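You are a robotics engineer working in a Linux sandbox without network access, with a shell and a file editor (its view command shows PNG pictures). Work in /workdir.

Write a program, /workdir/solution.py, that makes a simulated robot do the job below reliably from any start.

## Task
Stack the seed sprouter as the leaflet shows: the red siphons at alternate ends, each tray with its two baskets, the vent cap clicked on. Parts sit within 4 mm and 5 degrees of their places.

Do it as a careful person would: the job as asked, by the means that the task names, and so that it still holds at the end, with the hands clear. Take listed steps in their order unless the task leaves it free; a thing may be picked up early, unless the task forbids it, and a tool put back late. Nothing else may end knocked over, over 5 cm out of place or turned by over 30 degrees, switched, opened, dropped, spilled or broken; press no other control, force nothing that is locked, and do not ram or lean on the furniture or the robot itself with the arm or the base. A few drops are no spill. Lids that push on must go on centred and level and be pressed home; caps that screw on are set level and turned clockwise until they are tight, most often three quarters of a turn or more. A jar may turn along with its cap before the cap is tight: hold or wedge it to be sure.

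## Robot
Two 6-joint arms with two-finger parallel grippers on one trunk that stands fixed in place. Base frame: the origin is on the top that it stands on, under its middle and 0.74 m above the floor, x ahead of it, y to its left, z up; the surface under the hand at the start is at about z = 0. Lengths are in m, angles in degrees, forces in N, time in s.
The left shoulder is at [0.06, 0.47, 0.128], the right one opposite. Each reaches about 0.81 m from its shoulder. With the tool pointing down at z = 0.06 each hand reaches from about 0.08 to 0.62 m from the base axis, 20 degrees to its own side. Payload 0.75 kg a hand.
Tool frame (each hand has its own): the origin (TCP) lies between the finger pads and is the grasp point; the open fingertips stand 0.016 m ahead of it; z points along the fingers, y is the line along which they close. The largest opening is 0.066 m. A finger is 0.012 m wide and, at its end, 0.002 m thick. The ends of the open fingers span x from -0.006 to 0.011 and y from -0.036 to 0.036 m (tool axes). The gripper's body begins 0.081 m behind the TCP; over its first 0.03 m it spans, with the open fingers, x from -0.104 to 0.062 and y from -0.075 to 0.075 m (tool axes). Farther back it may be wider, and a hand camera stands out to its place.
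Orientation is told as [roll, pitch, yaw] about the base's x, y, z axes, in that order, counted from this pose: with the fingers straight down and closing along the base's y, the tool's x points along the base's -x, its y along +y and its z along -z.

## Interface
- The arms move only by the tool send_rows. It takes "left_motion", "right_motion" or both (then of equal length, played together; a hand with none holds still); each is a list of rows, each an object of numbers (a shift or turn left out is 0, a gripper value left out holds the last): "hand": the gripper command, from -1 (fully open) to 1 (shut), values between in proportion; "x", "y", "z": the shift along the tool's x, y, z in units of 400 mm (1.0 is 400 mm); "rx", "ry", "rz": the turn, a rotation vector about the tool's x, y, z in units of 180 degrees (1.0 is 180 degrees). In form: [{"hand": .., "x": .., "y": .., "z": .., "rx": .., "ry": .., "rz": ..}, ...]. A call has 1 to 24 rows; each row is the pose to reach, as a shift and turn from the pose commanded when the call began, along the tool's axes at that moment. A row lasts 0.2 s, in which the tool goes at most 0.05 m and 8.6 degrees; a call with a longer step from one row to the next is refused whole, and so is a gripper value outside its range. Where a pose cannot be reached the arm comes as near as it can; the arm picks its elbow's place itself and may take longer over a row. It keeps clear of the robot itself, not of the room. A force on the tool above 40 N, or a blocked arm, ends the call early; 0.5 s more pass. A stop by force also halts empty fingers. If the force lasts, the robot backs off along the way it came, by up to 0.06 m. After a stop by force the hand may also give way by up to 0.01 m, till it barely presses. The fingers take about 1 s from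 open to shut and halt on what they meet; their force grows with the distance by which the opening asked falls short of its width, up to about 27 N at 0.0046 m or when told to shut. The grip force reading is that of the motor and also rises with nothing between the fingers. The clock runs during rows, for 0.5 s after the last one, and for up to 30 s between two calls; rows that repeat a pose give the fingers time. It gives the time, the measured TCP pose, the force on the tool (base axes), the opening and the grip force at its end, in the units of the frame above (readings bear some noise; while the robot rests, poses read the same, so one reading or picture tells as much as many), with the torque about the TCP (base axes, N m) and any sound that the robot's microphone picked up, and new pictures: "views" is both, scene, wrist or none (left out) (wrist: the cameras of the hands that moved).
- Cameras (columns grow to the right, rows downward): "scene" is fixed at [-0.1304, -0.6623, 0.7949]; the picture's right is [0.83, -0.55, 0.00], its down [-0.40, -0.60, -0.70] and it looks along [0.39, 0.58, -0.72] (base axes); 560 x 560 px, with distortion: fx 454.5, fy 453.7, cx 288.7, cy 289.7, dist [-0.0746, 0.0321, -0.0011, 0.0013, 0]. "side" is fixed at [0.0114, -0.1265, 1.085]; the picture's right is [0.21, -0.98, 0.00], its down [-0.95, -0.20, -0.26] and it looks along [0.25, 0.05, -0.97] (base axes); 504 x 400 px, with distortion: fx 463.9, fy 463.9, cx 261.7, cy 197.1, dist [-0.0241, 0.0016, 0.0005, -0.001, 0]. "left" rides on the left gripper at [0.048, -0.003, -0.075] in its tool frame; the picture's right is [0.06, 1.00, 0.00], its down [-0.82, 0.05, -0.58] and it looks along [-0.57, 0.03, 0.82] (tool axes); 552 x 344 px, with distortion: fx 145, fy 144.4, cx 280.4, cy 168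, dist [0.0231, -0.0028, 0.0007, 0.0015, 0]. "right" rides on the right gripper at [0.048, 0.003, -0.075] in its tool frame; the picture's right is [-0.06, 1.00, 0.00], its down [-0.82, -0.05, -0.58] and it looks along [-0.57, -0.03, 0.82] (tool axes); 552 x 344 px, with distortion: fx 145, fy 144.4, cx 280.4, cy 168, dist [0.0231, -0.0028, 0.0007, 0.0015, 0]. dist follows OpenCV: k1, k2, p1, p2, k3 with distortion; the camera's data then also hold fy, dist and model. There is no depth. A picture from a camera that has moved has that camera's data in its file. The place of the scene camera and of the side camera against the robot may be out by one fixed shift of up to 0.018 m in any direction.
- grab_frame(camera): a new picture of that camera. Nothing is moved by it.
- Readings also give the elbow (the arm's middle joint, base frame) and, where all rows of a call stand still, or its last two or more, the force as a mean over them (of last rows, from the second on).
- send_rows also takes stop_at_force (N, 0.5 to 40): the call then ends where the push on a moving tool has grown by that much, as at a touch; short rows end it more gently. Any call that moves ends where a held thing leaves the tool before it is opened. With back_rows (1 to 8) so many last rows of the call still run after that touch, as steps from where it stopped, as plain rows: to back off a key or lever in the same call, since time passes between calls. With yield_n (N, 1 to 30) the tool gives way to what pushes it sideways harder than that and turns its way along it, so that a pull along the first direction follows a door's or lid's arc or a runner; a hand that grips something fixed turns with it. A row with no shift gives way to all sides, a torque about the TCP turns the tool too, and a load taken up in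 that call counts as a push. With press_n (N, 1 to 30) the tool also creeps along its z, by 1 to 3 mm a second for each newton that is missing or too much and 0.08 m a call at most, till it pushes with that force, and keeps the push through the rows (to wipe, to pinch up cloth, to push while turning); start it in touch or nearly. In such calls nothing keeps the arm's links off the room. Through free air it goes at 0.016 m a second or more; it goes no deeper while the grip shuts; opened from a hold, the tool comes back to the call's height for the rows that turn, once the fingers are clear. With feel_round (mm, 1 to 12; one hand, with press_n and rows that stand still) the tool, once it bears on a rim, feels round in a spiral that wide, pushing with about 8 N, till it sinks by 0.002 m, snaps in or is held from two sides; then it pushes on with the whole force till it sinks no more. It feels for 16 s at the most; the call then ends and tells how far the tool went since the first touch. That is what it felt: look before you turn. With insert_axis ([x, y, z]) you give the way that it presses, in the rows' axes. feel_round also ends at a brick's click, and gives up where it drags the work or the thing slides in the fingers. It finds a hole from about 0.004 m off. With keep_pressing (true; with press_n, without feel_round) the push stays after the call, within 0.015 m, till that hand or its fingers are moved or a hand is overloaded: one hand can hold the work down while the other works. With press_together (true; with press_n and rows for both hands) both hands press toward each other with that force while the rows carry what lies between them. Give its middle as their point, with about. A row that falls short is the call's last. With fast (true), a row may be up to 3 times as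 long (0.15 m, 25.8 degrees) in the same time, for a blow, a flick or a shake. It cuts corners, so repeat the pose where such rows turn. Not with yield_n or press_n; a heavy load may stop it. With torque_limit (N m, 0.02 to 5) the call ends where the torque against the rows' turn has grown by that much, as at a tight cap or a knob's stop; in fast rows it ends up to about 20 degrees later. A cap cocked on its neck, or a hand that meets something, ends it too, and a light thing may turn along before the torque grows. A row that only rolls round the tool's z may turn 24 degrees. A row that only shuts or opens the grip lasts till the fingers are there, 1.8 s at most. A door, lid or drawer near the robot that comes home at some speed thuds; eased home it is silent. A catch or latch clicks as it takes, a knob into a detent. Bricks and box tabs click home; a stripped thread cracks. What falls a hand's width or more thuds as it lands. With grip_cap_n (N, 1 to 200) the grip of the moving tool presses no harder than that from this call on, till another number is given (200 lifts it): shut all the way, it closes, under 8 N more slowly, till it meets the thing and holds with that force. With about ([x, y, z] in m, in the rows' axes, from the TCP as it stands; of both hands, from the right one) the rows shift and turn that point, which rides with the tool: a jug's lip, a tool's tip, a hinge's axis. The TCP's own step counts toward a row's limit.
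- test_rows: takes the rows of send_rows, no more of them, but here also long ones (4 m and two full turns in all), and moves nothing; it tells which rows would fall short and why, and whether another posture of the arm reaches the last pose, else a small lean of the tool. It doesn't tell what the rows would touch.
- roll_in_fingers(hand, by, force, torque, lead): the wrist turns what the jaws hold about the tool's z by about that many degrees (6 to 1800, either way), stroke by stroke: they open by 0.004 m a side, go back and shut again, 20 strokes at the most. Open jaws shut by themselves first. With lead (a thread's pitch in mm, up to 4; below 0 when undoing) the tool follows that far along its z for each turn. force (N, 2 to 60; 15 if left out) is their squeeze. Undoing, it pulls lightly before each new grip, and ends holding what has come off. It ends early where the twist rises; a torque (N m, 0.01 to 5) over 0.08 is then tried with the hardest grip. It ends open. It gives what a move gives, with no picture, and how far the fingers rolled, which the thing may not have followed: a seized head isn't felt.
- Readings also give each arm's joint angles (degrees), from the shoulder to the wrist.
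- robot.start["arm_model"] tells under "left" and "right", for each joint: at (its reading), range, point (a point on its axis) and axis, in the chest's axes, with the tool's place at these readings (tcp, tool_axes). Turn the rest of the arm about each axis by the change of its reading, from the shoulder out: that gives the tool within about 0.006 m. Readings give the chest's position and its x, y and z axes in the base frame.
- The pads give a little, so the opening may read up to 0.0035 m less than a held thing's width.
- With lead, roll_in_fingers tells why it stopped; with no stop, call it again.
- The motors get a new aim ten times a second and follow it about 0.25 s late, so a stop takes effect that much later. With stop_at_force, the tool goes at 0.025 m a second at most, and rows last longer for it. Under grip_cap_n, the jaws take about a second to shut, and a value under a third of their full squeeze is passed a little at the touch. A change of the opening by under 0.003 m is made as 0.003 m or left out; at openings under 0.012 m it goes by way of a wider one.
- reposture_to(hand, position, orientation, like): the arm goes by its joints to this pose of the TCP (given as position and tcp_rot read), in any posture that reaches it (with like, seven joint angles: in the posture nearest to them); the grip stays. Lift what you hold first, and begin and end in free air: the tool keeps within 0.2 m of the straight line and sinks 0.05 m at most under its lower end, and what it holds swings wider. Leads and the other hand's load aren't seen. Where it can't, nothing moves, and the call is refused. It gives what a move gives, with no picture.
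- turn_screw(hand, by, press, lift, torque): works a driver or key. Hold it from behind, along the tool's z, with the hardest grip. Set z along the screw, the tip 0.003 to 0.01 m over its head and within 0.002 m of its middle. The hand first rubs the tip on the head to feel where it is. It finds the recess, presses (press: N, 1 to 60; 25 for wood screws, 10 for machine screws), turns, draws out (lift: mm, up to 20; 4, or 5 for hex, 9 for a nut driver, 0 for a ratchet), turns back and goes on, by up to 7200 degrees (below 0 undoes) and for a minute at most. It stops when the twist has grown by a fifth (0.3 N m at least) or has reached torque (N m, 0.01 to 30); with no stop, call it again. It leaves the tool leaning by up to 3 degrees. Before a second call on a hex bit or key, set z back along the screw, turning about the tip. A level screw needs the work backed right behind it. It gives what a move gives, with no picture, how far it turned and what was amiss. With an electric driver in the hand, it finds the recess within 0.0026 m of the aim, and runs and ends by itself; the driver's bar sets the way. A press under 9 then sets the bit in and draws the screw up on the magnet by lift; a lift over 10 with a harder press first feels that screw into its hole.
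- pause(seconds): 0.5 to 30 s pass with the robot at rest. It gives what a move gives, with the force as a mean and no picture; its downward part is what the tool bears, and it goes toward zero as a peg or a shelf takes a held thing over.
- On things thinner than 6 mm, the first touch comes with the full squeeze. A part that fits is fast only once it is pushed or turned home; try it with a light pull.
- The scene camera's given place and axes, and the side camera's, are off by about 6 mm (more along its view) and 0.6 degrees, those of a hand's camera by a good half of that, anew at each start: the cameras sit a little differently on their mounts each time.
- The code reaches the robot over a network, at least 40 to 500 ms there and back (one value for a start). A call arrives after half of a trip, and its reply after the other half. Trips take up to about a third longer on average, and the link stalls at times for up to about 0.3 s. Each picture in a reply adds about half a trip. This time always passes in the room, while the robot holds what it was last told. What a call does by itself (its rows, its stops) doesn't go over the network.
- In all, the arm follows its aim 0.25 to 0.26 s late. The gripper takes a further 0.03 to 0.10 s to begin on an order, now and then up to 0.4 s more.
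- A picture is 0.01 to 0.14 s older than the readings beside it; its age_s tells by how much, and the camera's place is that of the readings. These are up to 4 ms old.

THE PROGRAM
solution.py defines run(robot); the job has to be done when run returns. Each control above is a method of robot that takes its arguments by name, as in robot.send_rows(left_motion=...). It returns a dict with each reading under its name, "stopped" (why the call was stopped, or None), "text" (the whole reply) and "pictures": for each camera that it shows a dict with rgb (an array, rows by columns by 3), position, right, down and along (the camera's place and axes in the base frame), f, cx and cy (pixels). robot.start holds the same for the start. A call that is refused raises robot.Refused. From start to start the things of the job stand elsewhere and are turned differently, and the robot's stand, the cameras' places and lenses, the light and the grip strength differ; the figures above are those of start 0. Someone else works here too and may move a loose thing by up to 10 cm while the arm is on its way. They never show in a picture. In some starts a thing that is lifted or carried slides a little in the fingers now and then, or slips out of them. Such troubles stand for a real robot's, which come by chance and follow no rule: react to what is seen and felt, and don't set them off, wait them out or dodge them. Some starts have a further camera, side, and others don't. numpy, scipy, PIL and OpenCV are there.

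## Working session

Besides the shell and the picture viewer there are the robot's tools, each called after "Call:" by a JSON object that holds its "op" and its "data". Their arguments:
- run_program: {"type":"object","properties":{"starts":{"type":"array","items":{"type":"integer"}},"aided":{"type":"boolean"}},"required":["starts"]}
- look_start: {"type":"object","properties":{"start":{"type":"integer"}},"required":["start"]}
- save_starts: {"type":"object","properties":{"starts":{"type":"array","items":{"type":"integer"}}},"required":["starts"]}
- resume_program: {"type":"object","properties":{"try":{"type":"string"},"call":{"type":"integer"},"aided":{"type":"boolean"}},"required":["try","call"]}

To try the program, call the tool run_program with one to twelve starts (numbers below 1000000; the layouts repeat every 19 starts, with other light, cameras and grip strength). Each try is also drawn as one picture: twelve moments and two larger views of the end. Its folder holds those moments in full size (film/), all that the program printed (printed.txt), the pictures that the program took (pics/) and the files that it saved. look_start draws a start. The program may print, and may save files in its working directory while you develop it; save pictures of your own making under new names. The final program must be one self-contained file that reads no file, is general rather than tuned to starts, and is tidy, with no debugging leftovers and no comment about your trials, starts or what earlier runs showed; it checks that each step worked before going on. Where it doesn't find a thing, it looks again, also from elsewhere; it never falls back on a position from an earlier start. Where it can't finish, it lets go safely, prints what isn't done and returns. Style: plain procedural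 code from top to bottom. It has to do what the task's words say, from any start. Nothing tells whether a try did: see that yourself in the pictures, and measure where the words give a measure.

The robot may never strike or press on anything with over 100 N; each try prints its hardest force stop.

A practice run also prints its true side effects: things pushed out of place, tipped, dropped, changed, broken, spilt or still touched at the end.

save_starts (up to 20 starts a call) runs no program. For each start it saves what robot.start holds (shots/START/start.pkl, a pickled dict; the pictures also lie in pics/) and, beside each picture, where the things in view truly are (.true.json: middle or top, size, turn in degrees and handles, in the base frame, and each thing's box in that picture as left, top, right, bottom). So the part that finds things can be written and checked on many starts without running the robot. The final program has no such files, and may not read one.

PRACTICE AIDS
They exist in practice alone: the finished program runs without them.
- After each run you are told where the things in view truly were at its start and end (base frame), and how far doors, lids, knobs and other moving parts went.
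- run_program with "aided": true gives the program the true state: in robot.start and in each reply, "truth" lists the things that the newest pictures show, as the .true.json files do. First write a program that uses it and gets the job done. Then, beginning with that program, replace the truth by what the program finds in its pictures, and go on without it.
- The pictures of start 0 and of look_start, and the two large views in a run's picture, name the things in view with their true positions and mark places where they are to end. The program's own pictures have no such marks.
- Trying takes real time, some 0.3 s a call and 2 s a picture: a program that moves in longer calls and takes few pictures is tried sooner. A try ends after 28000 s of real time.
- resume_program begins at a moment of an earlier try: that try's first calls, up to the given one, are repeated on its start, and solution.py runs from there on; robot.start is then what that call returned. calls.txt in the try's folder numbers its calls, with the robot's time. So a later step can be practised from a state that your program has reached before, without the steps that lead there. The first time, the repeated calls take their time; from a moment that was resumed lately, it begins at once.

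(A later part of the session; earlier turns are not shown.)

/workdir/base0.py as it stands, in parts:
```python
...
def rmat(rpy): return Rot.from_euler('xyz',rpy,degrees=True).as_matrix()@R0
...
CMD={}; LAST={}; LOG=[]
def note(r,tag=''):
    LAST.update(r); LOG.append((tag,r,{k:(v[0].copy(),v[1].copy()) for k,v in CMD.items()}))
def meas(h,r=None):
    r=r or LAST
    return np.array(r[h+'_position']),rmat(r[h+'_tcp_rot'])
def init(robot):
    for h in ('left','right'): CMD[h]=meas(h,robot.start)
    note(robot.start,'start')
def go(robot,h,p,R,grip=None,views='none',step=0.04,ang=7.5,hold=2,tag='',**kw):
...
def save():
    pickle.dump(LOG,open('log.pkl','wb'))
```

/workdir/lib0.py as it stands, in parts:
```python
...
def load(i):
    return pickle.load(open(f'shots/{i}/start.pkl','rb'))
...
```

Call:
{"op": "run_program", "data": {"starts": [0], "aided": true}}

```text
start 0: the program ran to its end; ended at 43 s after 18 calls; force stops 0; side effects: none; picture: runs/004_start0/film.png
truly, at the start (base frame, m): sprouter dish middle [0.23, -0.02, 0.026], turned -90.0 degrees; sprouter tray middle [0.09, 0.227, 0.023], turned 34.0 degrees; siphon cap middle [0.133, 0.076, 0.015], turned -96.0 degrees; green seed basket middle [0.446, 0.252, 0.015], turned 113.0 degrees; green seed basket middle [0.44, 0.113, 0.015], turned -90.0 degrees; sprouter tray middle [0.07, -0.303, 0.023], turned 175.0 degrees; siphon cap middle [0.126, 0.028, 0.015], turned 156.0 degrees; orange seed basket middle [0.373, 0.011, 0.015], turned -99.0 degrees; orange seed basket middle [0.393, -0.085, 0.015], turned -122.0 degrees; sprouter tray middle [0.293, 0.247, 0.023], turned -90.0 degrees; siphon cap middle [0.126, -0.032, 0.015], turned 75.0 degrees; purple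 seed basket middle [0.353, -0.195, 0.015], turned 6.0 degrees; purple seed basket middle [0.361, -0.308, 0.015], turned -1.0 degrees; sprouter lid middle [0.244, -0.275, 0.014], turned -83.0 degrees; vent cap middle [0.093, -0.136, 0.011], turned 72.0 degrees; sprouter leaflet middle [0.554, -0.29, 0.133], turned -90.0 degrees
truly, at the end (base frame, m): sprouter dish middle [0.23, -0.02, 0.026], turned -90.0 degrees; sprouter tray middle [0.09, 0.227, 0.023], turned 34.0 degrees; siphon cap middle [0.133, 0.076, 0.015], turned -96.0 degrees; green seed basket middle [0.446, 0.252, 0.015], turned 113.0 degrees; green seed basket middle [0.44, 0.113, 0.015], turned -90.0 degrees; sprouter tray middle [0.07, -0.303, 0.023], turned 175.0 degrees; siphon cap middle [0.126, 0.028, 0.015], turned 156.0 degrees; orange seed basket middle [0.373, 0.011, 0.015], turned -99.0 degrees; orange seed basket middle [0.393, -0.085, 0.015], turned -122.0 degrees; sprouter tray middle [0.293, 0.247, 0.023], turned -90.0 degrees; siphon cap middle [0.126, -0.032, 0.015], turned 75.0 degrees; purple seed basket middle [0.353, -0.195, 0.015], turned 6.0 degrees; purple seed basket middle [0.361, -0.308, 0.015], turned -1.0 degrees; sprouter lid middle [0.244, -0.275, 0.014], turned -83.0 degrees; vent cap middle [0.093, -0.136, 0.011], turned 72.0 degrees
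': 0, 'foot_top_z': [0.0, 0.03]}, {'name': 'sprouter lid', 'centre': [0.244, -0.275, 0.014], 'size': [0.176, 0.092, 0.027], 'yaw': -83.0, 'tilt': 0, 'foot_top_z': [0.0, 0.027]}, {'name': 'vent cap', 'centre': [0.093, -0.136, 0.011], 'size': [0.032, 0.032, 0.021], 'yaw': 72.0, 'tilt': 0, 'foot_top_z': [0.0, 0.021]}, {'name': 'sprouter leaflet', 'centre': [0.554, -0.29, 0.133], 'size': [0.42, 0.193, 0.265], 'yaw': -90.0, 'tilt': 0, 'foot_top_z': [0.0, 0.265]}]
tray left t 6.2 cmd [0.33 0.21 0.07] [ 0.  0. -0.] err [-2.4  2.   2.8] [-0.1 -0.1 -0.3] F [-5.4, 5.6, 1.2] w 0.0659 None
tray left t 7.8 cmd [0.33 0.27 0.07] [0. 0. 0.] err [-0.9 -2.2 -6.1] [ 0.3  0.7 -0.2] F [7.6, -6.1, 0.0] w 0.0659 None
tray left t 11.3 cmd [0.293 0.23  0.07 ] [  0.   0. -90.] err [ 0.5  0.8 -3.6] [0.2 0.6 0.4] F [2.7, -1.7, -3.1] w 0.0659 None
basket left t 13.5 cmd [0.44  0.113 0.08 ] [  0.   0. -90.] err [-2.7 -1.5  0.9] [-0.5 -0.1  0.1] F [-10.5, 10.1, -1.2] w 0.0659 None
basket left t 14.9 cmd [0.44  0.113 0.05 ] [  0.   0. -90.] err [ 0.  -3.1  7.8] [-0.8 -0.4  0.2] F [1.2, -1.5, 3.8] w 0.0659 None
basket left t 18.5 cmd [0.45  0.113 0.05 ] [0. 0. 0.] err [-0.5  0.   2.6] [-0.3  0.  -0.2] F [-9.1, 8.9, -1.1] w 0.0659 None
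basket left t 20.1 cmd [0.44  0.113 0.12 ] [ 0.  0. -0.] err [  0.5   0.3 -19. ] [ 1.3  1.7 -0. ] F [0.2, 0.5, -5.2] w 0.0659 None
dish left t 22.4 cmd [ 0.27 -0.02  0.09] [0. 0. 0.] err [ 1.4 -1.1  2.4] [-0.  -0.3 -0.1] F [-6.2, 15.7, -2.1] w 0.0659 None
siphon left t 26.0 cmd [0.14  0.076 0.09 ] [  0.   0. -90.] err [ 2.   0.1 -8. ] [ 1.4 -0.3  0.4] F [2.6, -10.6, -0.8] w 0.0659 None
siphon left t 27.5 cmd [0.13  0.076 0.05 ] [  0.   0. -90.] err [ 2.1 -1.5  4.7] [-0.4 -0.7  0.1] F [0.1, -1.1, 3.6] w 0.0659 None
siphon left t 29.4 cmd [0.14  0.076 0.15 ] [  0.   0. -90.] err [ -1.6   0.  -12.2] [ 1.8 -0.3  0.1] F [0.0, 0.5, -6.1] w 0.0659 None
away left t 32.8 cmd [0.3 0.3 0.2] [0. 0. 0.] err [-0.1  0.3 -6.1] [ 0.2  0.9 -0.3] F [1.3, -2.3, -4.4] w 0.0659 None
lid right t 35.2 cmd [ 0.27  -0.275  0.06 ] [0. 0. 0.] err [1.  0.9 7.9] [ 1.1 -0.7  0.2] F [0.4, 1.2, 4.5] w 0.0659 None
cap right t 38.8 cmd [ 0.1   -0.136  0.08 ] [ 0.  0. 90.] err [ 1.2 -2.7  2.9] [ 0.7 -0.8 -0.4] F [-0.3, -10.2, -1.4] w 0.0659 None
cap right t 40.0 cmd [ 0.093 -0.136  0.045] [ 0.  0. 90.] err [2.3 2.1 6.6] [ 1.1 -0.8 -0.1] F [0.0, 2.5, 4.7] w 0.0659 None
cap right t 42.6 cmd [ 0.1   -0.136  0.15 ] [ 0.  0. 90.] err [-2.5 -0.7 -8.2] [-1.2 -0.8 -0.2] F [-0.2, 2.2, -4.5] w 0.0 None
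```

```bash
cd /workdir; ls -R runs/004_start0 | head -60; cut -c1-330 runs/004_start0/printed.txt | head -70; cat runs/004_start0/calls.txt | cut -c1-200 | head -5
```

```text
runs/004_start0:
calls.txt
film
film.png
log.pkl
pics
printed.txt
solution.py

runs/004_start0/film:
00_0s.png
01_6s.png
02_6s.png
03_11s.png
04_19s.png
05_26s.png
06_26s.png
07_33s.png
08_39s.png
09_43s.png
10_43s.png
11_43s.png

runs/004_start0/pics:
000_left.json
000_left.png
000_right.json
000_right.png
000_scene.json
000_scene.png
000_side.json
000_side.png
002_left.json
002_left.png
003_left.json
003_left.png
005_left.json
005_left.png
006_left.json
006_left.png
008_left.json
008_left.png
009_left.json
009_left.png
010_left.json
010_left.png
013_left.json
013_left.png
016_left.json
016_left.png
020_right.json
020_right.png
023_right.json
023_right.png
024_right.json
024_right.png
024_scene.json
024_scene.png
/workdir/runs/004_start0 True ['Refused', 'start']
[{'name': 'sprouter dish', 'centre': [0.23, -0.02, 0.026], 'size': [0.2, 0.116, 0.052], 'yaw': -90.0, 'tilt': 0, 'foot_top_z': [0.0, 0.052]}, {'name': 'sprouter tray', 'centre': [0.09, 0.227, 0.023], 'size': [0.176, 0.092, 0.046], 'yaw': 34.0, 'tilt': 0, 'foot_top_z': [0.0, 0.046]}, {'name': 'siphon cap', 'centre': [0.133, 0.076
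 right t 2.5 cmd [ 0.2  -0.3   0.25] [-0.  0.  0.] err [ 3.5  0.5 -1. ] [ 0.3 -0.1  0.1] F [6.0, 6.9, 2.7] w 0.0659 None
t: 2.5
left_position: [0.3208, 0.1492, 0.2543]
left_tcp_rot: [0.5, 0.4, 0.0]
left_force: [-0.3, 0.7, -1.0]
left_mean force: [-0.34, 0.74, -0.88]
left_moment: [-0.04, -0.11, 0.0]
left_width: 0.0659
left_gripper_force: 0.2
left_joint angles: [50.8, 11.7, 0.0, 69.8, 0.0, 99.2, 50.8]
left_elbow: [0.135, 0.3781, 0.4101]
right_position: [0.2035, -0.2995, 0.249]
right_tcp_rot: [0.3, -0.1, 0.1]
right_force: [6.0, 6.9, 2.7]
right_mean force: [4.21, 6.06, 3.56]
right_moment: [0.17, -0.23, -0.02]
right_width: 0.0659
right_gripper_force: 0.1
right_joint angles: [49.8, -25.8, 0.0, 111.0, 0.2, 94.5, 49.6]
right_elbow: [0.0098, -0.5289, 0.424]
right joints allow a turn about the tool's z of: [120.0, -220.0]
chest position: [-0.0001, -0.0001, 0.1281]
chest axes: [[1.0, 0.0, 0.0], [0.0, 1.0, 0.0], [0.0, 0.0, 1.0]]
dict_keys(['stopped', 'text', 't', 'left_position', 'left_tcp_rot', 'left_force', 'left_mean force', 'left_moment', 'left_width', 'left_gripper_force', 'left_joint angles', 'left_elbow', 'right_position', 'right_tcp_rot', 'right_force', 'right_mean force', 'right_moment', 'right_width', 'right_gripper_force', 'right_joint angles
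tray left t 4.5 cmd [0.33  0.247 0.1  ] [0. 0. 0.] err [-2.  -1.9 -5.5] [ 0.4  0.6 -0.3] F [7.2, -7.4, -0.5] w 0.0659 None
t: 4.5
left_position: [0.328, 0.2451, 0.0945]
left_tcp_rot: [0.4, 0.6, -0.3]
left_force: [7.2, -7.4, -0.5]
left_mean force: [7.34, -6.88, -0.46]
left_moment: [0.19, 0.14, 0.0]
left_width: 0.0659
left_gripper_force: 0.0
left_joint angles: [40.0, 4.2, 0.0, 111.1, 0.1, 65.4, 39.6]
left_elbow: [0.1218, 0.418, 0.423]
right_position: [0.2032, -0.2999, 0.2487]
right_tcp_rot: [0.2, 0.0, 0.1]
right_force: [4.1, 7.3, 2.2]
right_mean force: [4.18, 6.48, 3.39]
right_moment: [0.15, -0.19, -0.03]
right_width: 0.0659
right_gripper_force: 0.1
right_joint angles: [49.8, -25.8, 0.0, 111.1, 0.2, 94.6, 49.6]
right_elbow: [0.0098, -0.5289, 0.424]
left joints allow a turn about the tool's z of: [210.0, -130.0]
chest position: [-0.0001, -0.0001, 0.1281]
chest axes: [[1.0, 0.0, 0.0], [0.0, 1.0, 0.0], [0.0, 0.0, 1.0]]
dict_keys(['stopped', 'text', 't', 'left_position', 'left_tcp_rot', 'left_force', 'left_mean force', 'left_moment', 'left_width', 'left_gripper_force', 'left_joint angles', 'left_elbow', 'right_position', 'right_tcp_rot', 'right_force', 'right_mean force', 'right_moment', 'right_width', 'right_gripper_force', 'right_joint angles
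[{'name': 'sprouter dish', 'centre': [0.23, -0.02, 0.026], 'size': [0.2, 0.116, 0.052], 'yaw': -90.0, 'tilt': 0, 'foot_top_z': [0.0, 0.052]}, {'name': 'sprouter tray', 'centre': [0.09, 0.227, 0.023], 'size': [0.176, 0.092, 0.046], 'yaw': 34.0, 'tilt': 0, 'foot_top_z': [0.0, 0.046]}, {'name': 'siphon cap', 'centre': [0.133, 0.076
tray left t 6.2 cmd [0.33 0.21 0.07] [ 0.  0. -0.] err [-2.4  2.   2.8] [-0.1 -0.1 -0.3] F [-5.4, 5.6, 1.2] w 0.0659 None
tray left t 7.8 cmd [0.33 0.27 0.07] [0. 0. 0.] err [-0.9 -2.2 -6.1] [ 0.3  0.7 -0.2] F [7.6, -6.1, 0.0] w 0.0659 None
tray left t 11.3 cmd [0.293 0.23  0.07 ] [  0.   0. -90.] err [ 0.5  0.8 -3.6] [0.2 0.6 0.4] F [2.7, -1.7, -3.1] w 0.0659 None
basket left t 13.5 cmd [0.44  0.113 0.08 ] [  0.   0. -90.] err [-2.7 -1.5  0.9] [-0.5 -0.1  0.1] F [-10.5, 10.1, -1.2] w 0.0659 None
basket left t 14.9 cmd [0.44  0.113 0.05 ] [  0.   0. -90.] err [ 0.  -3.1  7.8] [-0.8 -0.4  0.2] F [1.2, -1.5, 3.8] w 0.0659 None
basket left t 18.5 cmd [0.45  0.113 0.05 ] [0. 0. 0.] err [-0.5  0.   2.6] [-0.3  0.  -0.2] F [-9.1, 8.9, -1.1] w 0.0659 None
basket left t 20.1 cmd [0.44  0.113 0.12 ] [ 0.  0. -0.] err [  0.5   0.3 -19. ] [ 1.3  1.7 -0. ] F [0.2, 0.5, -5.2] w 0.0659 None
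dish left t 22.4 cmd [ 0.27 -0.02  0.09] [0. 0. 0.] err [ 1.4 -1.1  2.4] [-0.  -0.3 -0.1] F [-6.2, 15.7, -2.1] w 0.0659 None
siphon left t 26.0 cmd [0.14  0.076 0.09 ] [  0.   0. -90.] err [ 2.   0.1 -8. ] [ 1.4 -0.3  0.4] F [2.6, -10.6, -0.8] w 0.0659 None
siphon left t 27.5 cmd [0.13  0.076 0.05 ] [  0.   0. -90.] err [ 2.1 -1.5  4.7] [-0.4 -0.7  0.1] F [0.1, -1.1, 3.6] w 0.0659 None
siphon left t 29.4 cmd [0.14  0.076 0.15 ] [  0.   0. -90.] err [ -1.6   0.  -12.2] [ 1.8 -0.3  0.1] F [0.0, 0.5, -6.1] w 0.0659 None
away left t 32.8 cmd [0.3 0.3 0.2] [0. 0. 0.] err [-0.1  0.3 -6.1] [ 0.2  0.9 -0.3] F [1.3, -2.3, -4.4] w 0.0659 None
lid right t 35.2 cmd [ 0.27  -0.275  0.06 ] [0. 0. 0.] err [1.  0.9 7.9] [ 1.1 -0.7  0.2] F [0.4, 1.2, 4.5] w 0.0659 None
cap right t 38.8 cmd [ 0.1   -0.136  0.08 ] [ 0.  0. 90.] err [ 1.2 -2.7  2.9] [ 0.7 -0.8 -0.4] F [-0.3, -10.2, -1.4] w 0.0659 None
cap right t 40.0 cmd [ 0.093 -0.136  0.045] [ 0.  0. 90.] err [2.3 2.1 6.6] [ 1.1 -0.8 -0.1] F [0.0, 2.5, 4.7] w 0.0659 None
cap right t 42.6 cmd [ 0.1   -0.136  0.15 ] [ 0.  0. 90.] err [-2.5 -0.7 -8.2] [-1.2 -0.8 -0.2] F [-0.2, 2.2, -4.5] w 0.0 None
1 2.5 s send_rows
2 4.5 s send_rows
3 6.2 s send_rows
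4 7.8 s send_rows
5 11.3 s send_rows
```

```bash
cd /workdir; cat > mont.py <<'E'
import sys, cv2, numpy as np
# mont.py out cols scale crop(x0,y0,x1,y1 or -) files...
out,cols,sc,crop=sys.argv[1],int(sys.argv[2]),float(sys.argv[3]),sys.argv[4]
ims=[]
for f in sys.argv[5:]:
    im=cv2.imread(f)
    if crop!='-':
        x0,y0,x1,y1=map(int,crop.split(',')); im=im[y0:y1,x0:x1]
    ims.append(cv2.resize(im,None,fx=sc,fy=sc,interpolation=cv2.INTER_CUBIC if sc>=1 else cv2.INTER_AREA))
H=max(i.shape[0] for i in ims); W=max(i.shape[1] for i in ims)
ims=[cv2.copyMakeBorder(i,0,H-i.shape[0],0,W-i.shape[1],cv2.BORDER_CONSTANT) for i in ims]
while len(ims)%cols: ims.append(ims[0]*0)
cv2.imwrite(out,np.vstack([np.hstack(ims[i:i+cols]) for i in range(0,len(ims),cols)]))
E
P=runs/004_start0/pics; python3 mont.py tmp/a.png 2 1.7 - $P/002_left.png $P/003_left.png $P/005_left.png $P/006_left.png;  python3 mont.py tmp/b.png 2 2.6 100,0,450,200 $P/009_left.png $P/010_left.png $P/013_left.png $P/016_left.png $P/020_right.png $P/023_right.png
```

```text
(no output)
```

View /workdir/tmp/a.png

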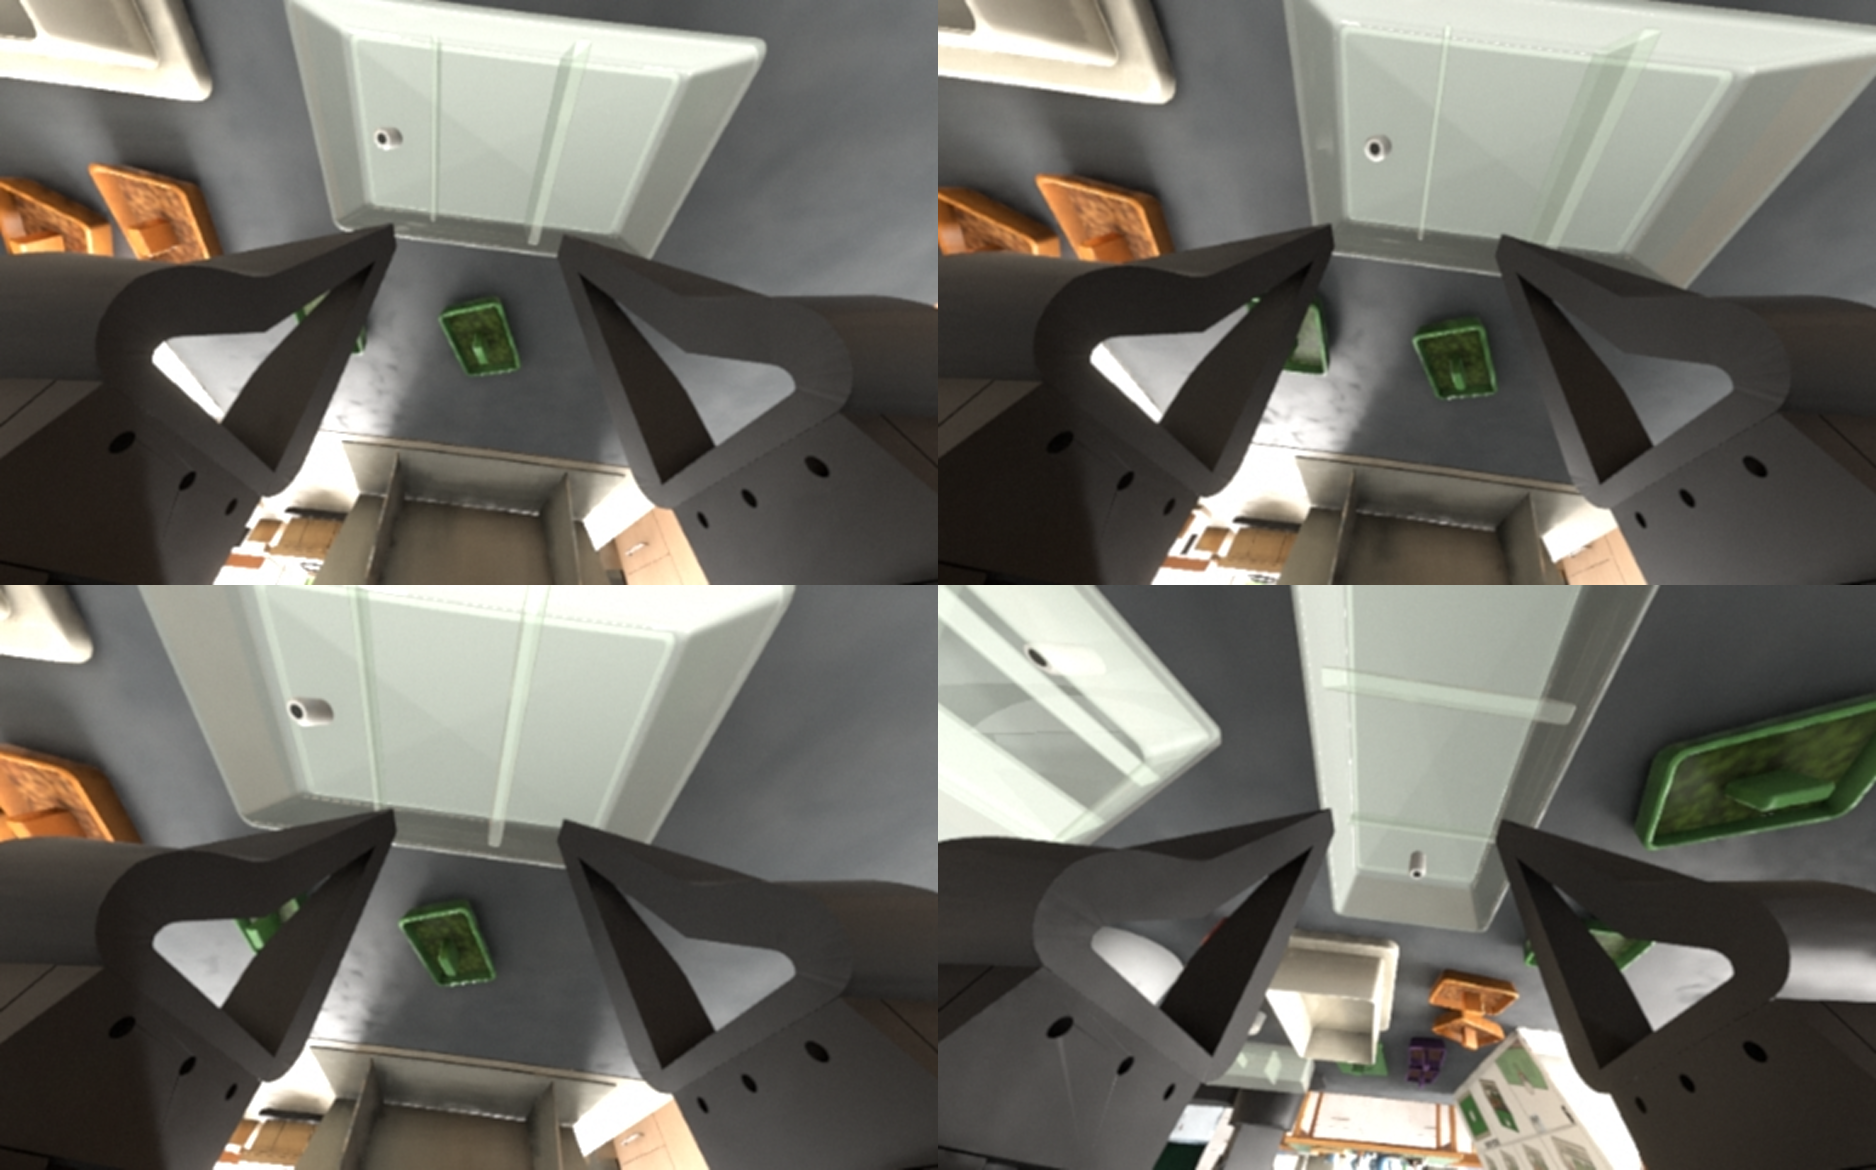

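View /workdir/tmp/b.png

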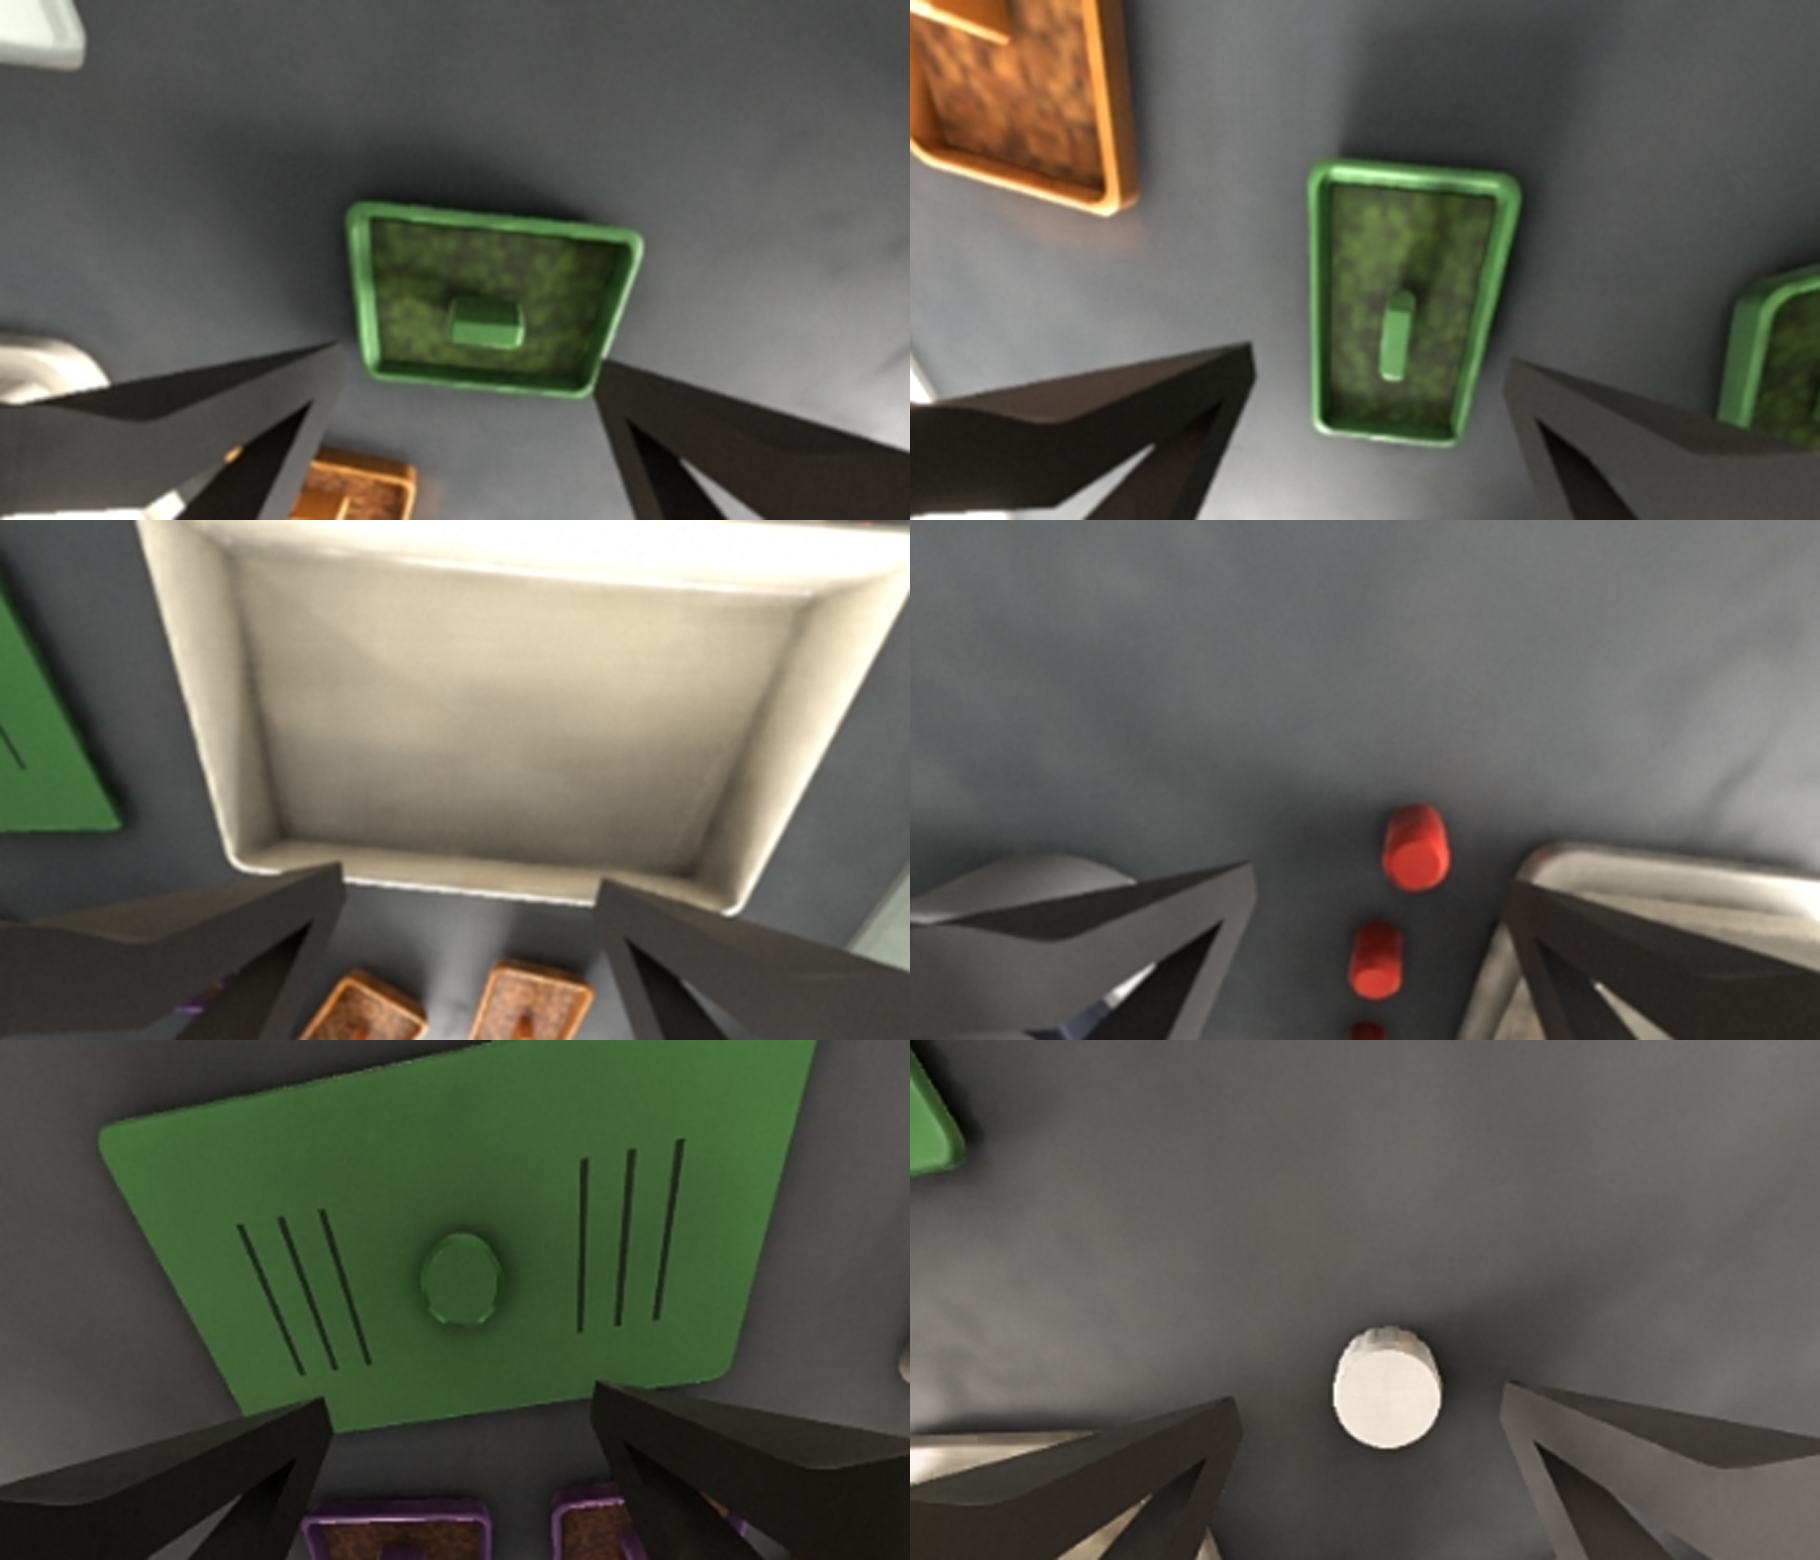

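```bash
cd /workdir; cat > kin0.py <<'E'
import numpy as np
from scipy.spatial.transform import Rotation as Rot
J6=[0,1,3,4,5,6]
class Arm:
    def __init__(s,start,h):
        m=start['arm_model'][h]
        s.q0=np.radians(np.array(m['at'])[J6]); s.pt=np.array(m['point'])[J6]+start['chest position']
        s.ax=np.array(m['axis'])[J6]; s.ax/=np.linalg.norm(s.ax,axis=1)[:,None]
        s.p=np.array(m['tcp'])+start['chest position']; s.R=Rot.from_matrix(np.array(m['tool_axes']).T).as_matrix()
        s.rng=np.radians(np.array(m['range'])[J6])
    def fk(s,q,jac=False):
        R=np.eye(3); t=np.zeros(3); A=[];P=[]
        for i in range(6):
            A.append(R@s.ax[i]); P.append(R@s.pt[i]+t)
            Ri=Rot.from_rotvec(s.ax[i]*(q[i]-s.q0[i])).as_matrix()
            t=t+R@(s.pt[i]-Ri@s.pt[i]); R=R@Ri
        p=R@s.p+t; R=R@s.R
        if jac:
            A=np.array(A); return p,R,np.vstack([np.cross(A,p-np.array(P)).T,A.T])
        return p,R
    def ik(s,p,R,q):
        q=q.copy()
        for _ in range(30):
            a,b,J=s.fk(q,True); e=np.r_[p-a,Rot.from_matrix(R@b.T).as_rotvec()]
            d=np.linalg.solve(J.T@J+1e-6*np.eye(6),J.T@e); q+=d*min(1,0.4/max(1e-9,abs(d).max()))
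            if abs(d).max()<1e-6: break
        return q
E
python3 -c "
from kin0 import *; from base0 import *
np.set_printoptions(precision=2,suppress=True,linewidth=200)
L=pickle.load(open('runs/004_start0/log.pkl','rb')); st=L[0][1]
for h in ['left','right']:
    A=Arm(st,h); qp=None
    for tag,r,c in L:
        qr=np.radians(np.array(r[h+'_joint angles'])[J6]); p,R=meas(h,r)
        q=A.ik(p,R,qr); qc=A.ik(*c[h],qr)
        if qp is not None and abs(q-qp).max()>0.002:
            J=A.fk(q,True)[2]; tau=J.T@np.r_[r[h+'_force'],r[h+'_moment']]
            print(h[0],'dq',np.degrees(q-qp).round(0),'lag',np.degrees(qc-q),'tau',tau,'ikerr',abs(np.degrees(q-qr)).max().round(2))
        qp=q
"
```

```text
l dq [-11.  -7.  41.   0. -34. -11.] lag [-0.41 -0.82 -0.11 -0.08  0.21 -0.07] tau [ 0.37  0.06 -3.01  0.14 -1.82 -0.  ] ikerr 0.09
l dq [ 4.  5. -2. -0. -4.  4.] lag [-0.03  0.85 -0.6  -0.   -0.11  0.27] tau [-0.09  0.25  2.6  -0.08  1.81 -0.02] ikerr 0.06
l dq [-7. -4.  8.  0. -3. -7.] lag [-0.29 -1.15  0.15 -0.21  0.26  0.02] tau [ 0.1  -0.41 -3.27  0.   -1.73  0.01] ikerr 0.06
l dq [  9.  -1.   0.   0.   0. -81.] lag [ 0.33 -0.65  0.05 -0.34  0.04  0.11] tau [-0.29  0.67 -0.5  -0.15 -0.8   0.04] ikerr 0.1
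l dq [ -2.  32. -53.  -0.  20.  -2.] lag [-0.21  0.59 -0.86 -0.3   0.69 -0.26] tau [-0.08  1.1   3.87  0.05  2.7   0.03] ikerr 0.09
l dq [-0.  1.  2.  0. -4.  0.] lag [-0.13  0.62  0.42 -0.32 -0.2  -0.26] tau [ 0.1  -1.93 -1.44  0.15 -0.2   0.04] ikerr 0.09
l dq [-1.  2. -2. -0.  1. 89.] lag [ 0.05  0.39 -0.19 -0.23  0.01  0.3 ] tau [-0.19  1.37  3.58 -0.04  2.37 -0.03] ikerr 0.15
l dq [ 1. -2. -6. -0. 10.  1.] lag [ 0.14 -2.33  0.43 -0.21 -0.23  0.18] tau [-0.28  2.47  1.31 -0.07 -0.25  0.02] ikerr 0.07
l dq [24.  2. -1. -0. -3. 24.] lag [-0.01 -0.23  0.87  0.28 -0.52  0.06] tau [-0.28  1.47  4.26 -0.05  3.12  0.  ] ikerr 0.05
l dq [ 12. -25.  43.  -0. -17. -78.] lag [ 0.   -1.44  0.44  0.61 -0.32 -0.64] tau [-0.21 -0.01 -3.12 -0.02 -2.01  0.06] ikerr 0.1
l dq [ 1.  1.  4. -0. -7.  1.] lag [-0.05  0.43  0.37  0.71 -0.29 -0.51] tau [ 0.07 -1.31 -1.11  0.06 -0.01 -0.03] ikerr 0.1
l dq [ -1.  -4. -11.   0.  17.  -1.] lag [-0.54 -1.57 -0.23  0.65  0.09 -0.78] tau [-0.02  2.22  1.65 -0.02 -0.16 -0.02] ikerr 0.05
l dq [-44. -22.  16.   1.   6.  45.] lag [ 0.27 -0.65 -0.53 -0.35  0.33  0.62] tau [ 0.37  1.22  0.49  0.15 -0.72 -0.04] ikerr 0.04
l dq [ 0. -0.  0. -0. -0.  0.] lag [ 0.33 -0.48 -0.35 -0.4   0.26  0.57] tau [ 0.12  1.   -0.05  0.03 -0.84 -0.01] ikerr 0.07
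r dq [ -4. -53.  57.   0.  -5.  -4.] lag [ 0.72 -0.29  0.02 -0.12  0.56  0.81] tau [-0.05  0.22 -2.69 -0.09 -2.11  0.02] ikerr 0.1
r dq [ -7.  21.  17.   0. -39.  -7.] lag [ 0.24  1.46  0.14 -0.41 -0.34  0.68] tau [ 0.19 -1.1  -1.28  0.06  0.03 -0.02] ikerr 0.09
r dq [ 41.   7. -11.  -1.   5. -48.] lag [-0.17  1.17 -0.86  0.82  0.47 -0.97] tau [-0.35  0.69  3.63 -0.07  1.8   0.03] ikerr 0.06
r dq [ 1.  4.  2. -0. -6.  1.] lag [-0.06  1.03  0.13  0.85  0.02 -0.65] tau [ 0.07 -1.53 -1.85  0.09 -0.27  0.02] ikerr 0.06
r dq [ -0.  -7. -11.  -0.  20.  -0.] lag [-0.95 -0.96 -0.52  0.95  0.36 -1.42] tau [ 0.14  1.35  0.46  0.13 -0.64  0.01] ikerr 0.09
```

```bash
cd /workdir; cat > ex2.py <<'E'
def qgo(robot,A,Q,n=1,hold=1,tag=''):
    kw={}
    for h in Q:
        p,R=A[h].fk(Q[h]); p0,Rc=CMD[h]
        d=Rc.T@(p-p0)/0.4; w=Rot.from_matrix(Rc.T@R).as_rotvec()/np.pi
        kw[h+'_motion']=[dict(zip(['x','y','z','rx','ry','rz'],map(float,np.r_[d,w]*min(1,i/n)))) for i in range(1,n+hold+1)]
        CMD[h]=(p,R)
    r=robot.send_rows(**kw); note(r,tag); return r
def run(robot):
    init(robot)
    A={h:Arm(robot.start,h) for h in CMD}
    print(robot.test_rows(left_motion=[dict(x=-1.5)]))
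    print(robot.test_rows(left_motion=[dict(x=0.01)]))
    Q={}
    for h,p in (('left',[0.3,0.12,0.15]),('right',[0.25,-0.25,0.15])):
        r=robot.reposture_to(hand=h,position=p,orientation=[0,0,0]); CMD[h]=(np.array(p),rmat([0,0,0])); note(r,'rep')
        print(r['text'])
        Q[h]=A[h].ik(*CMD[h],np.radians(np.array(r[h+'_joint angles'])[J6]))
    note(robot.pause(seconds=1),'pause'); note(robot.pause(seconds=5),'pause')
    seq=list(np.arange(0.25,3.01,0.25))+list(np.arange(2.75,-3.01,-0.25))+list(np.arange(-2.75,0.01,0.25))
    sg=np.array([1,-1,1,1,-1,1.])
    for s in seq: qgo(robot,A,{h:Q[h]+np.radians(s)*sg for h in Q},tag='ramp')
    rng=np.random.default_rng(0)
    for amp,n,hold in ((1.5,1,0),(1.5,1,2),(2.5,2,1),(2.5,6,1)):
        for i in range(20): qgo(robot,A,{h:Q[h]+np.radians(rng.uniform(-amp,amp,6)) for h in Q},n,hold,tag=f'rnd{amp}_{n}_{hold}')
    for k in range(3):
        for h in Q:
            go(robot,h,[0.2,0.3 if h=='left' else -0.3,0.3],rmat([10,0,40]),tag='far')
            go(robot,h,[0.35,0.3 if h=='left' else -0.3,0.2],rmat([0,10,-40]),tag='far')
            go(robot,h,*A[h].fk(Q[h]),tag='back')
    save()
E
cat base0.py kin0.py ex2.py > solution.py
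```

```text
(no output)
```

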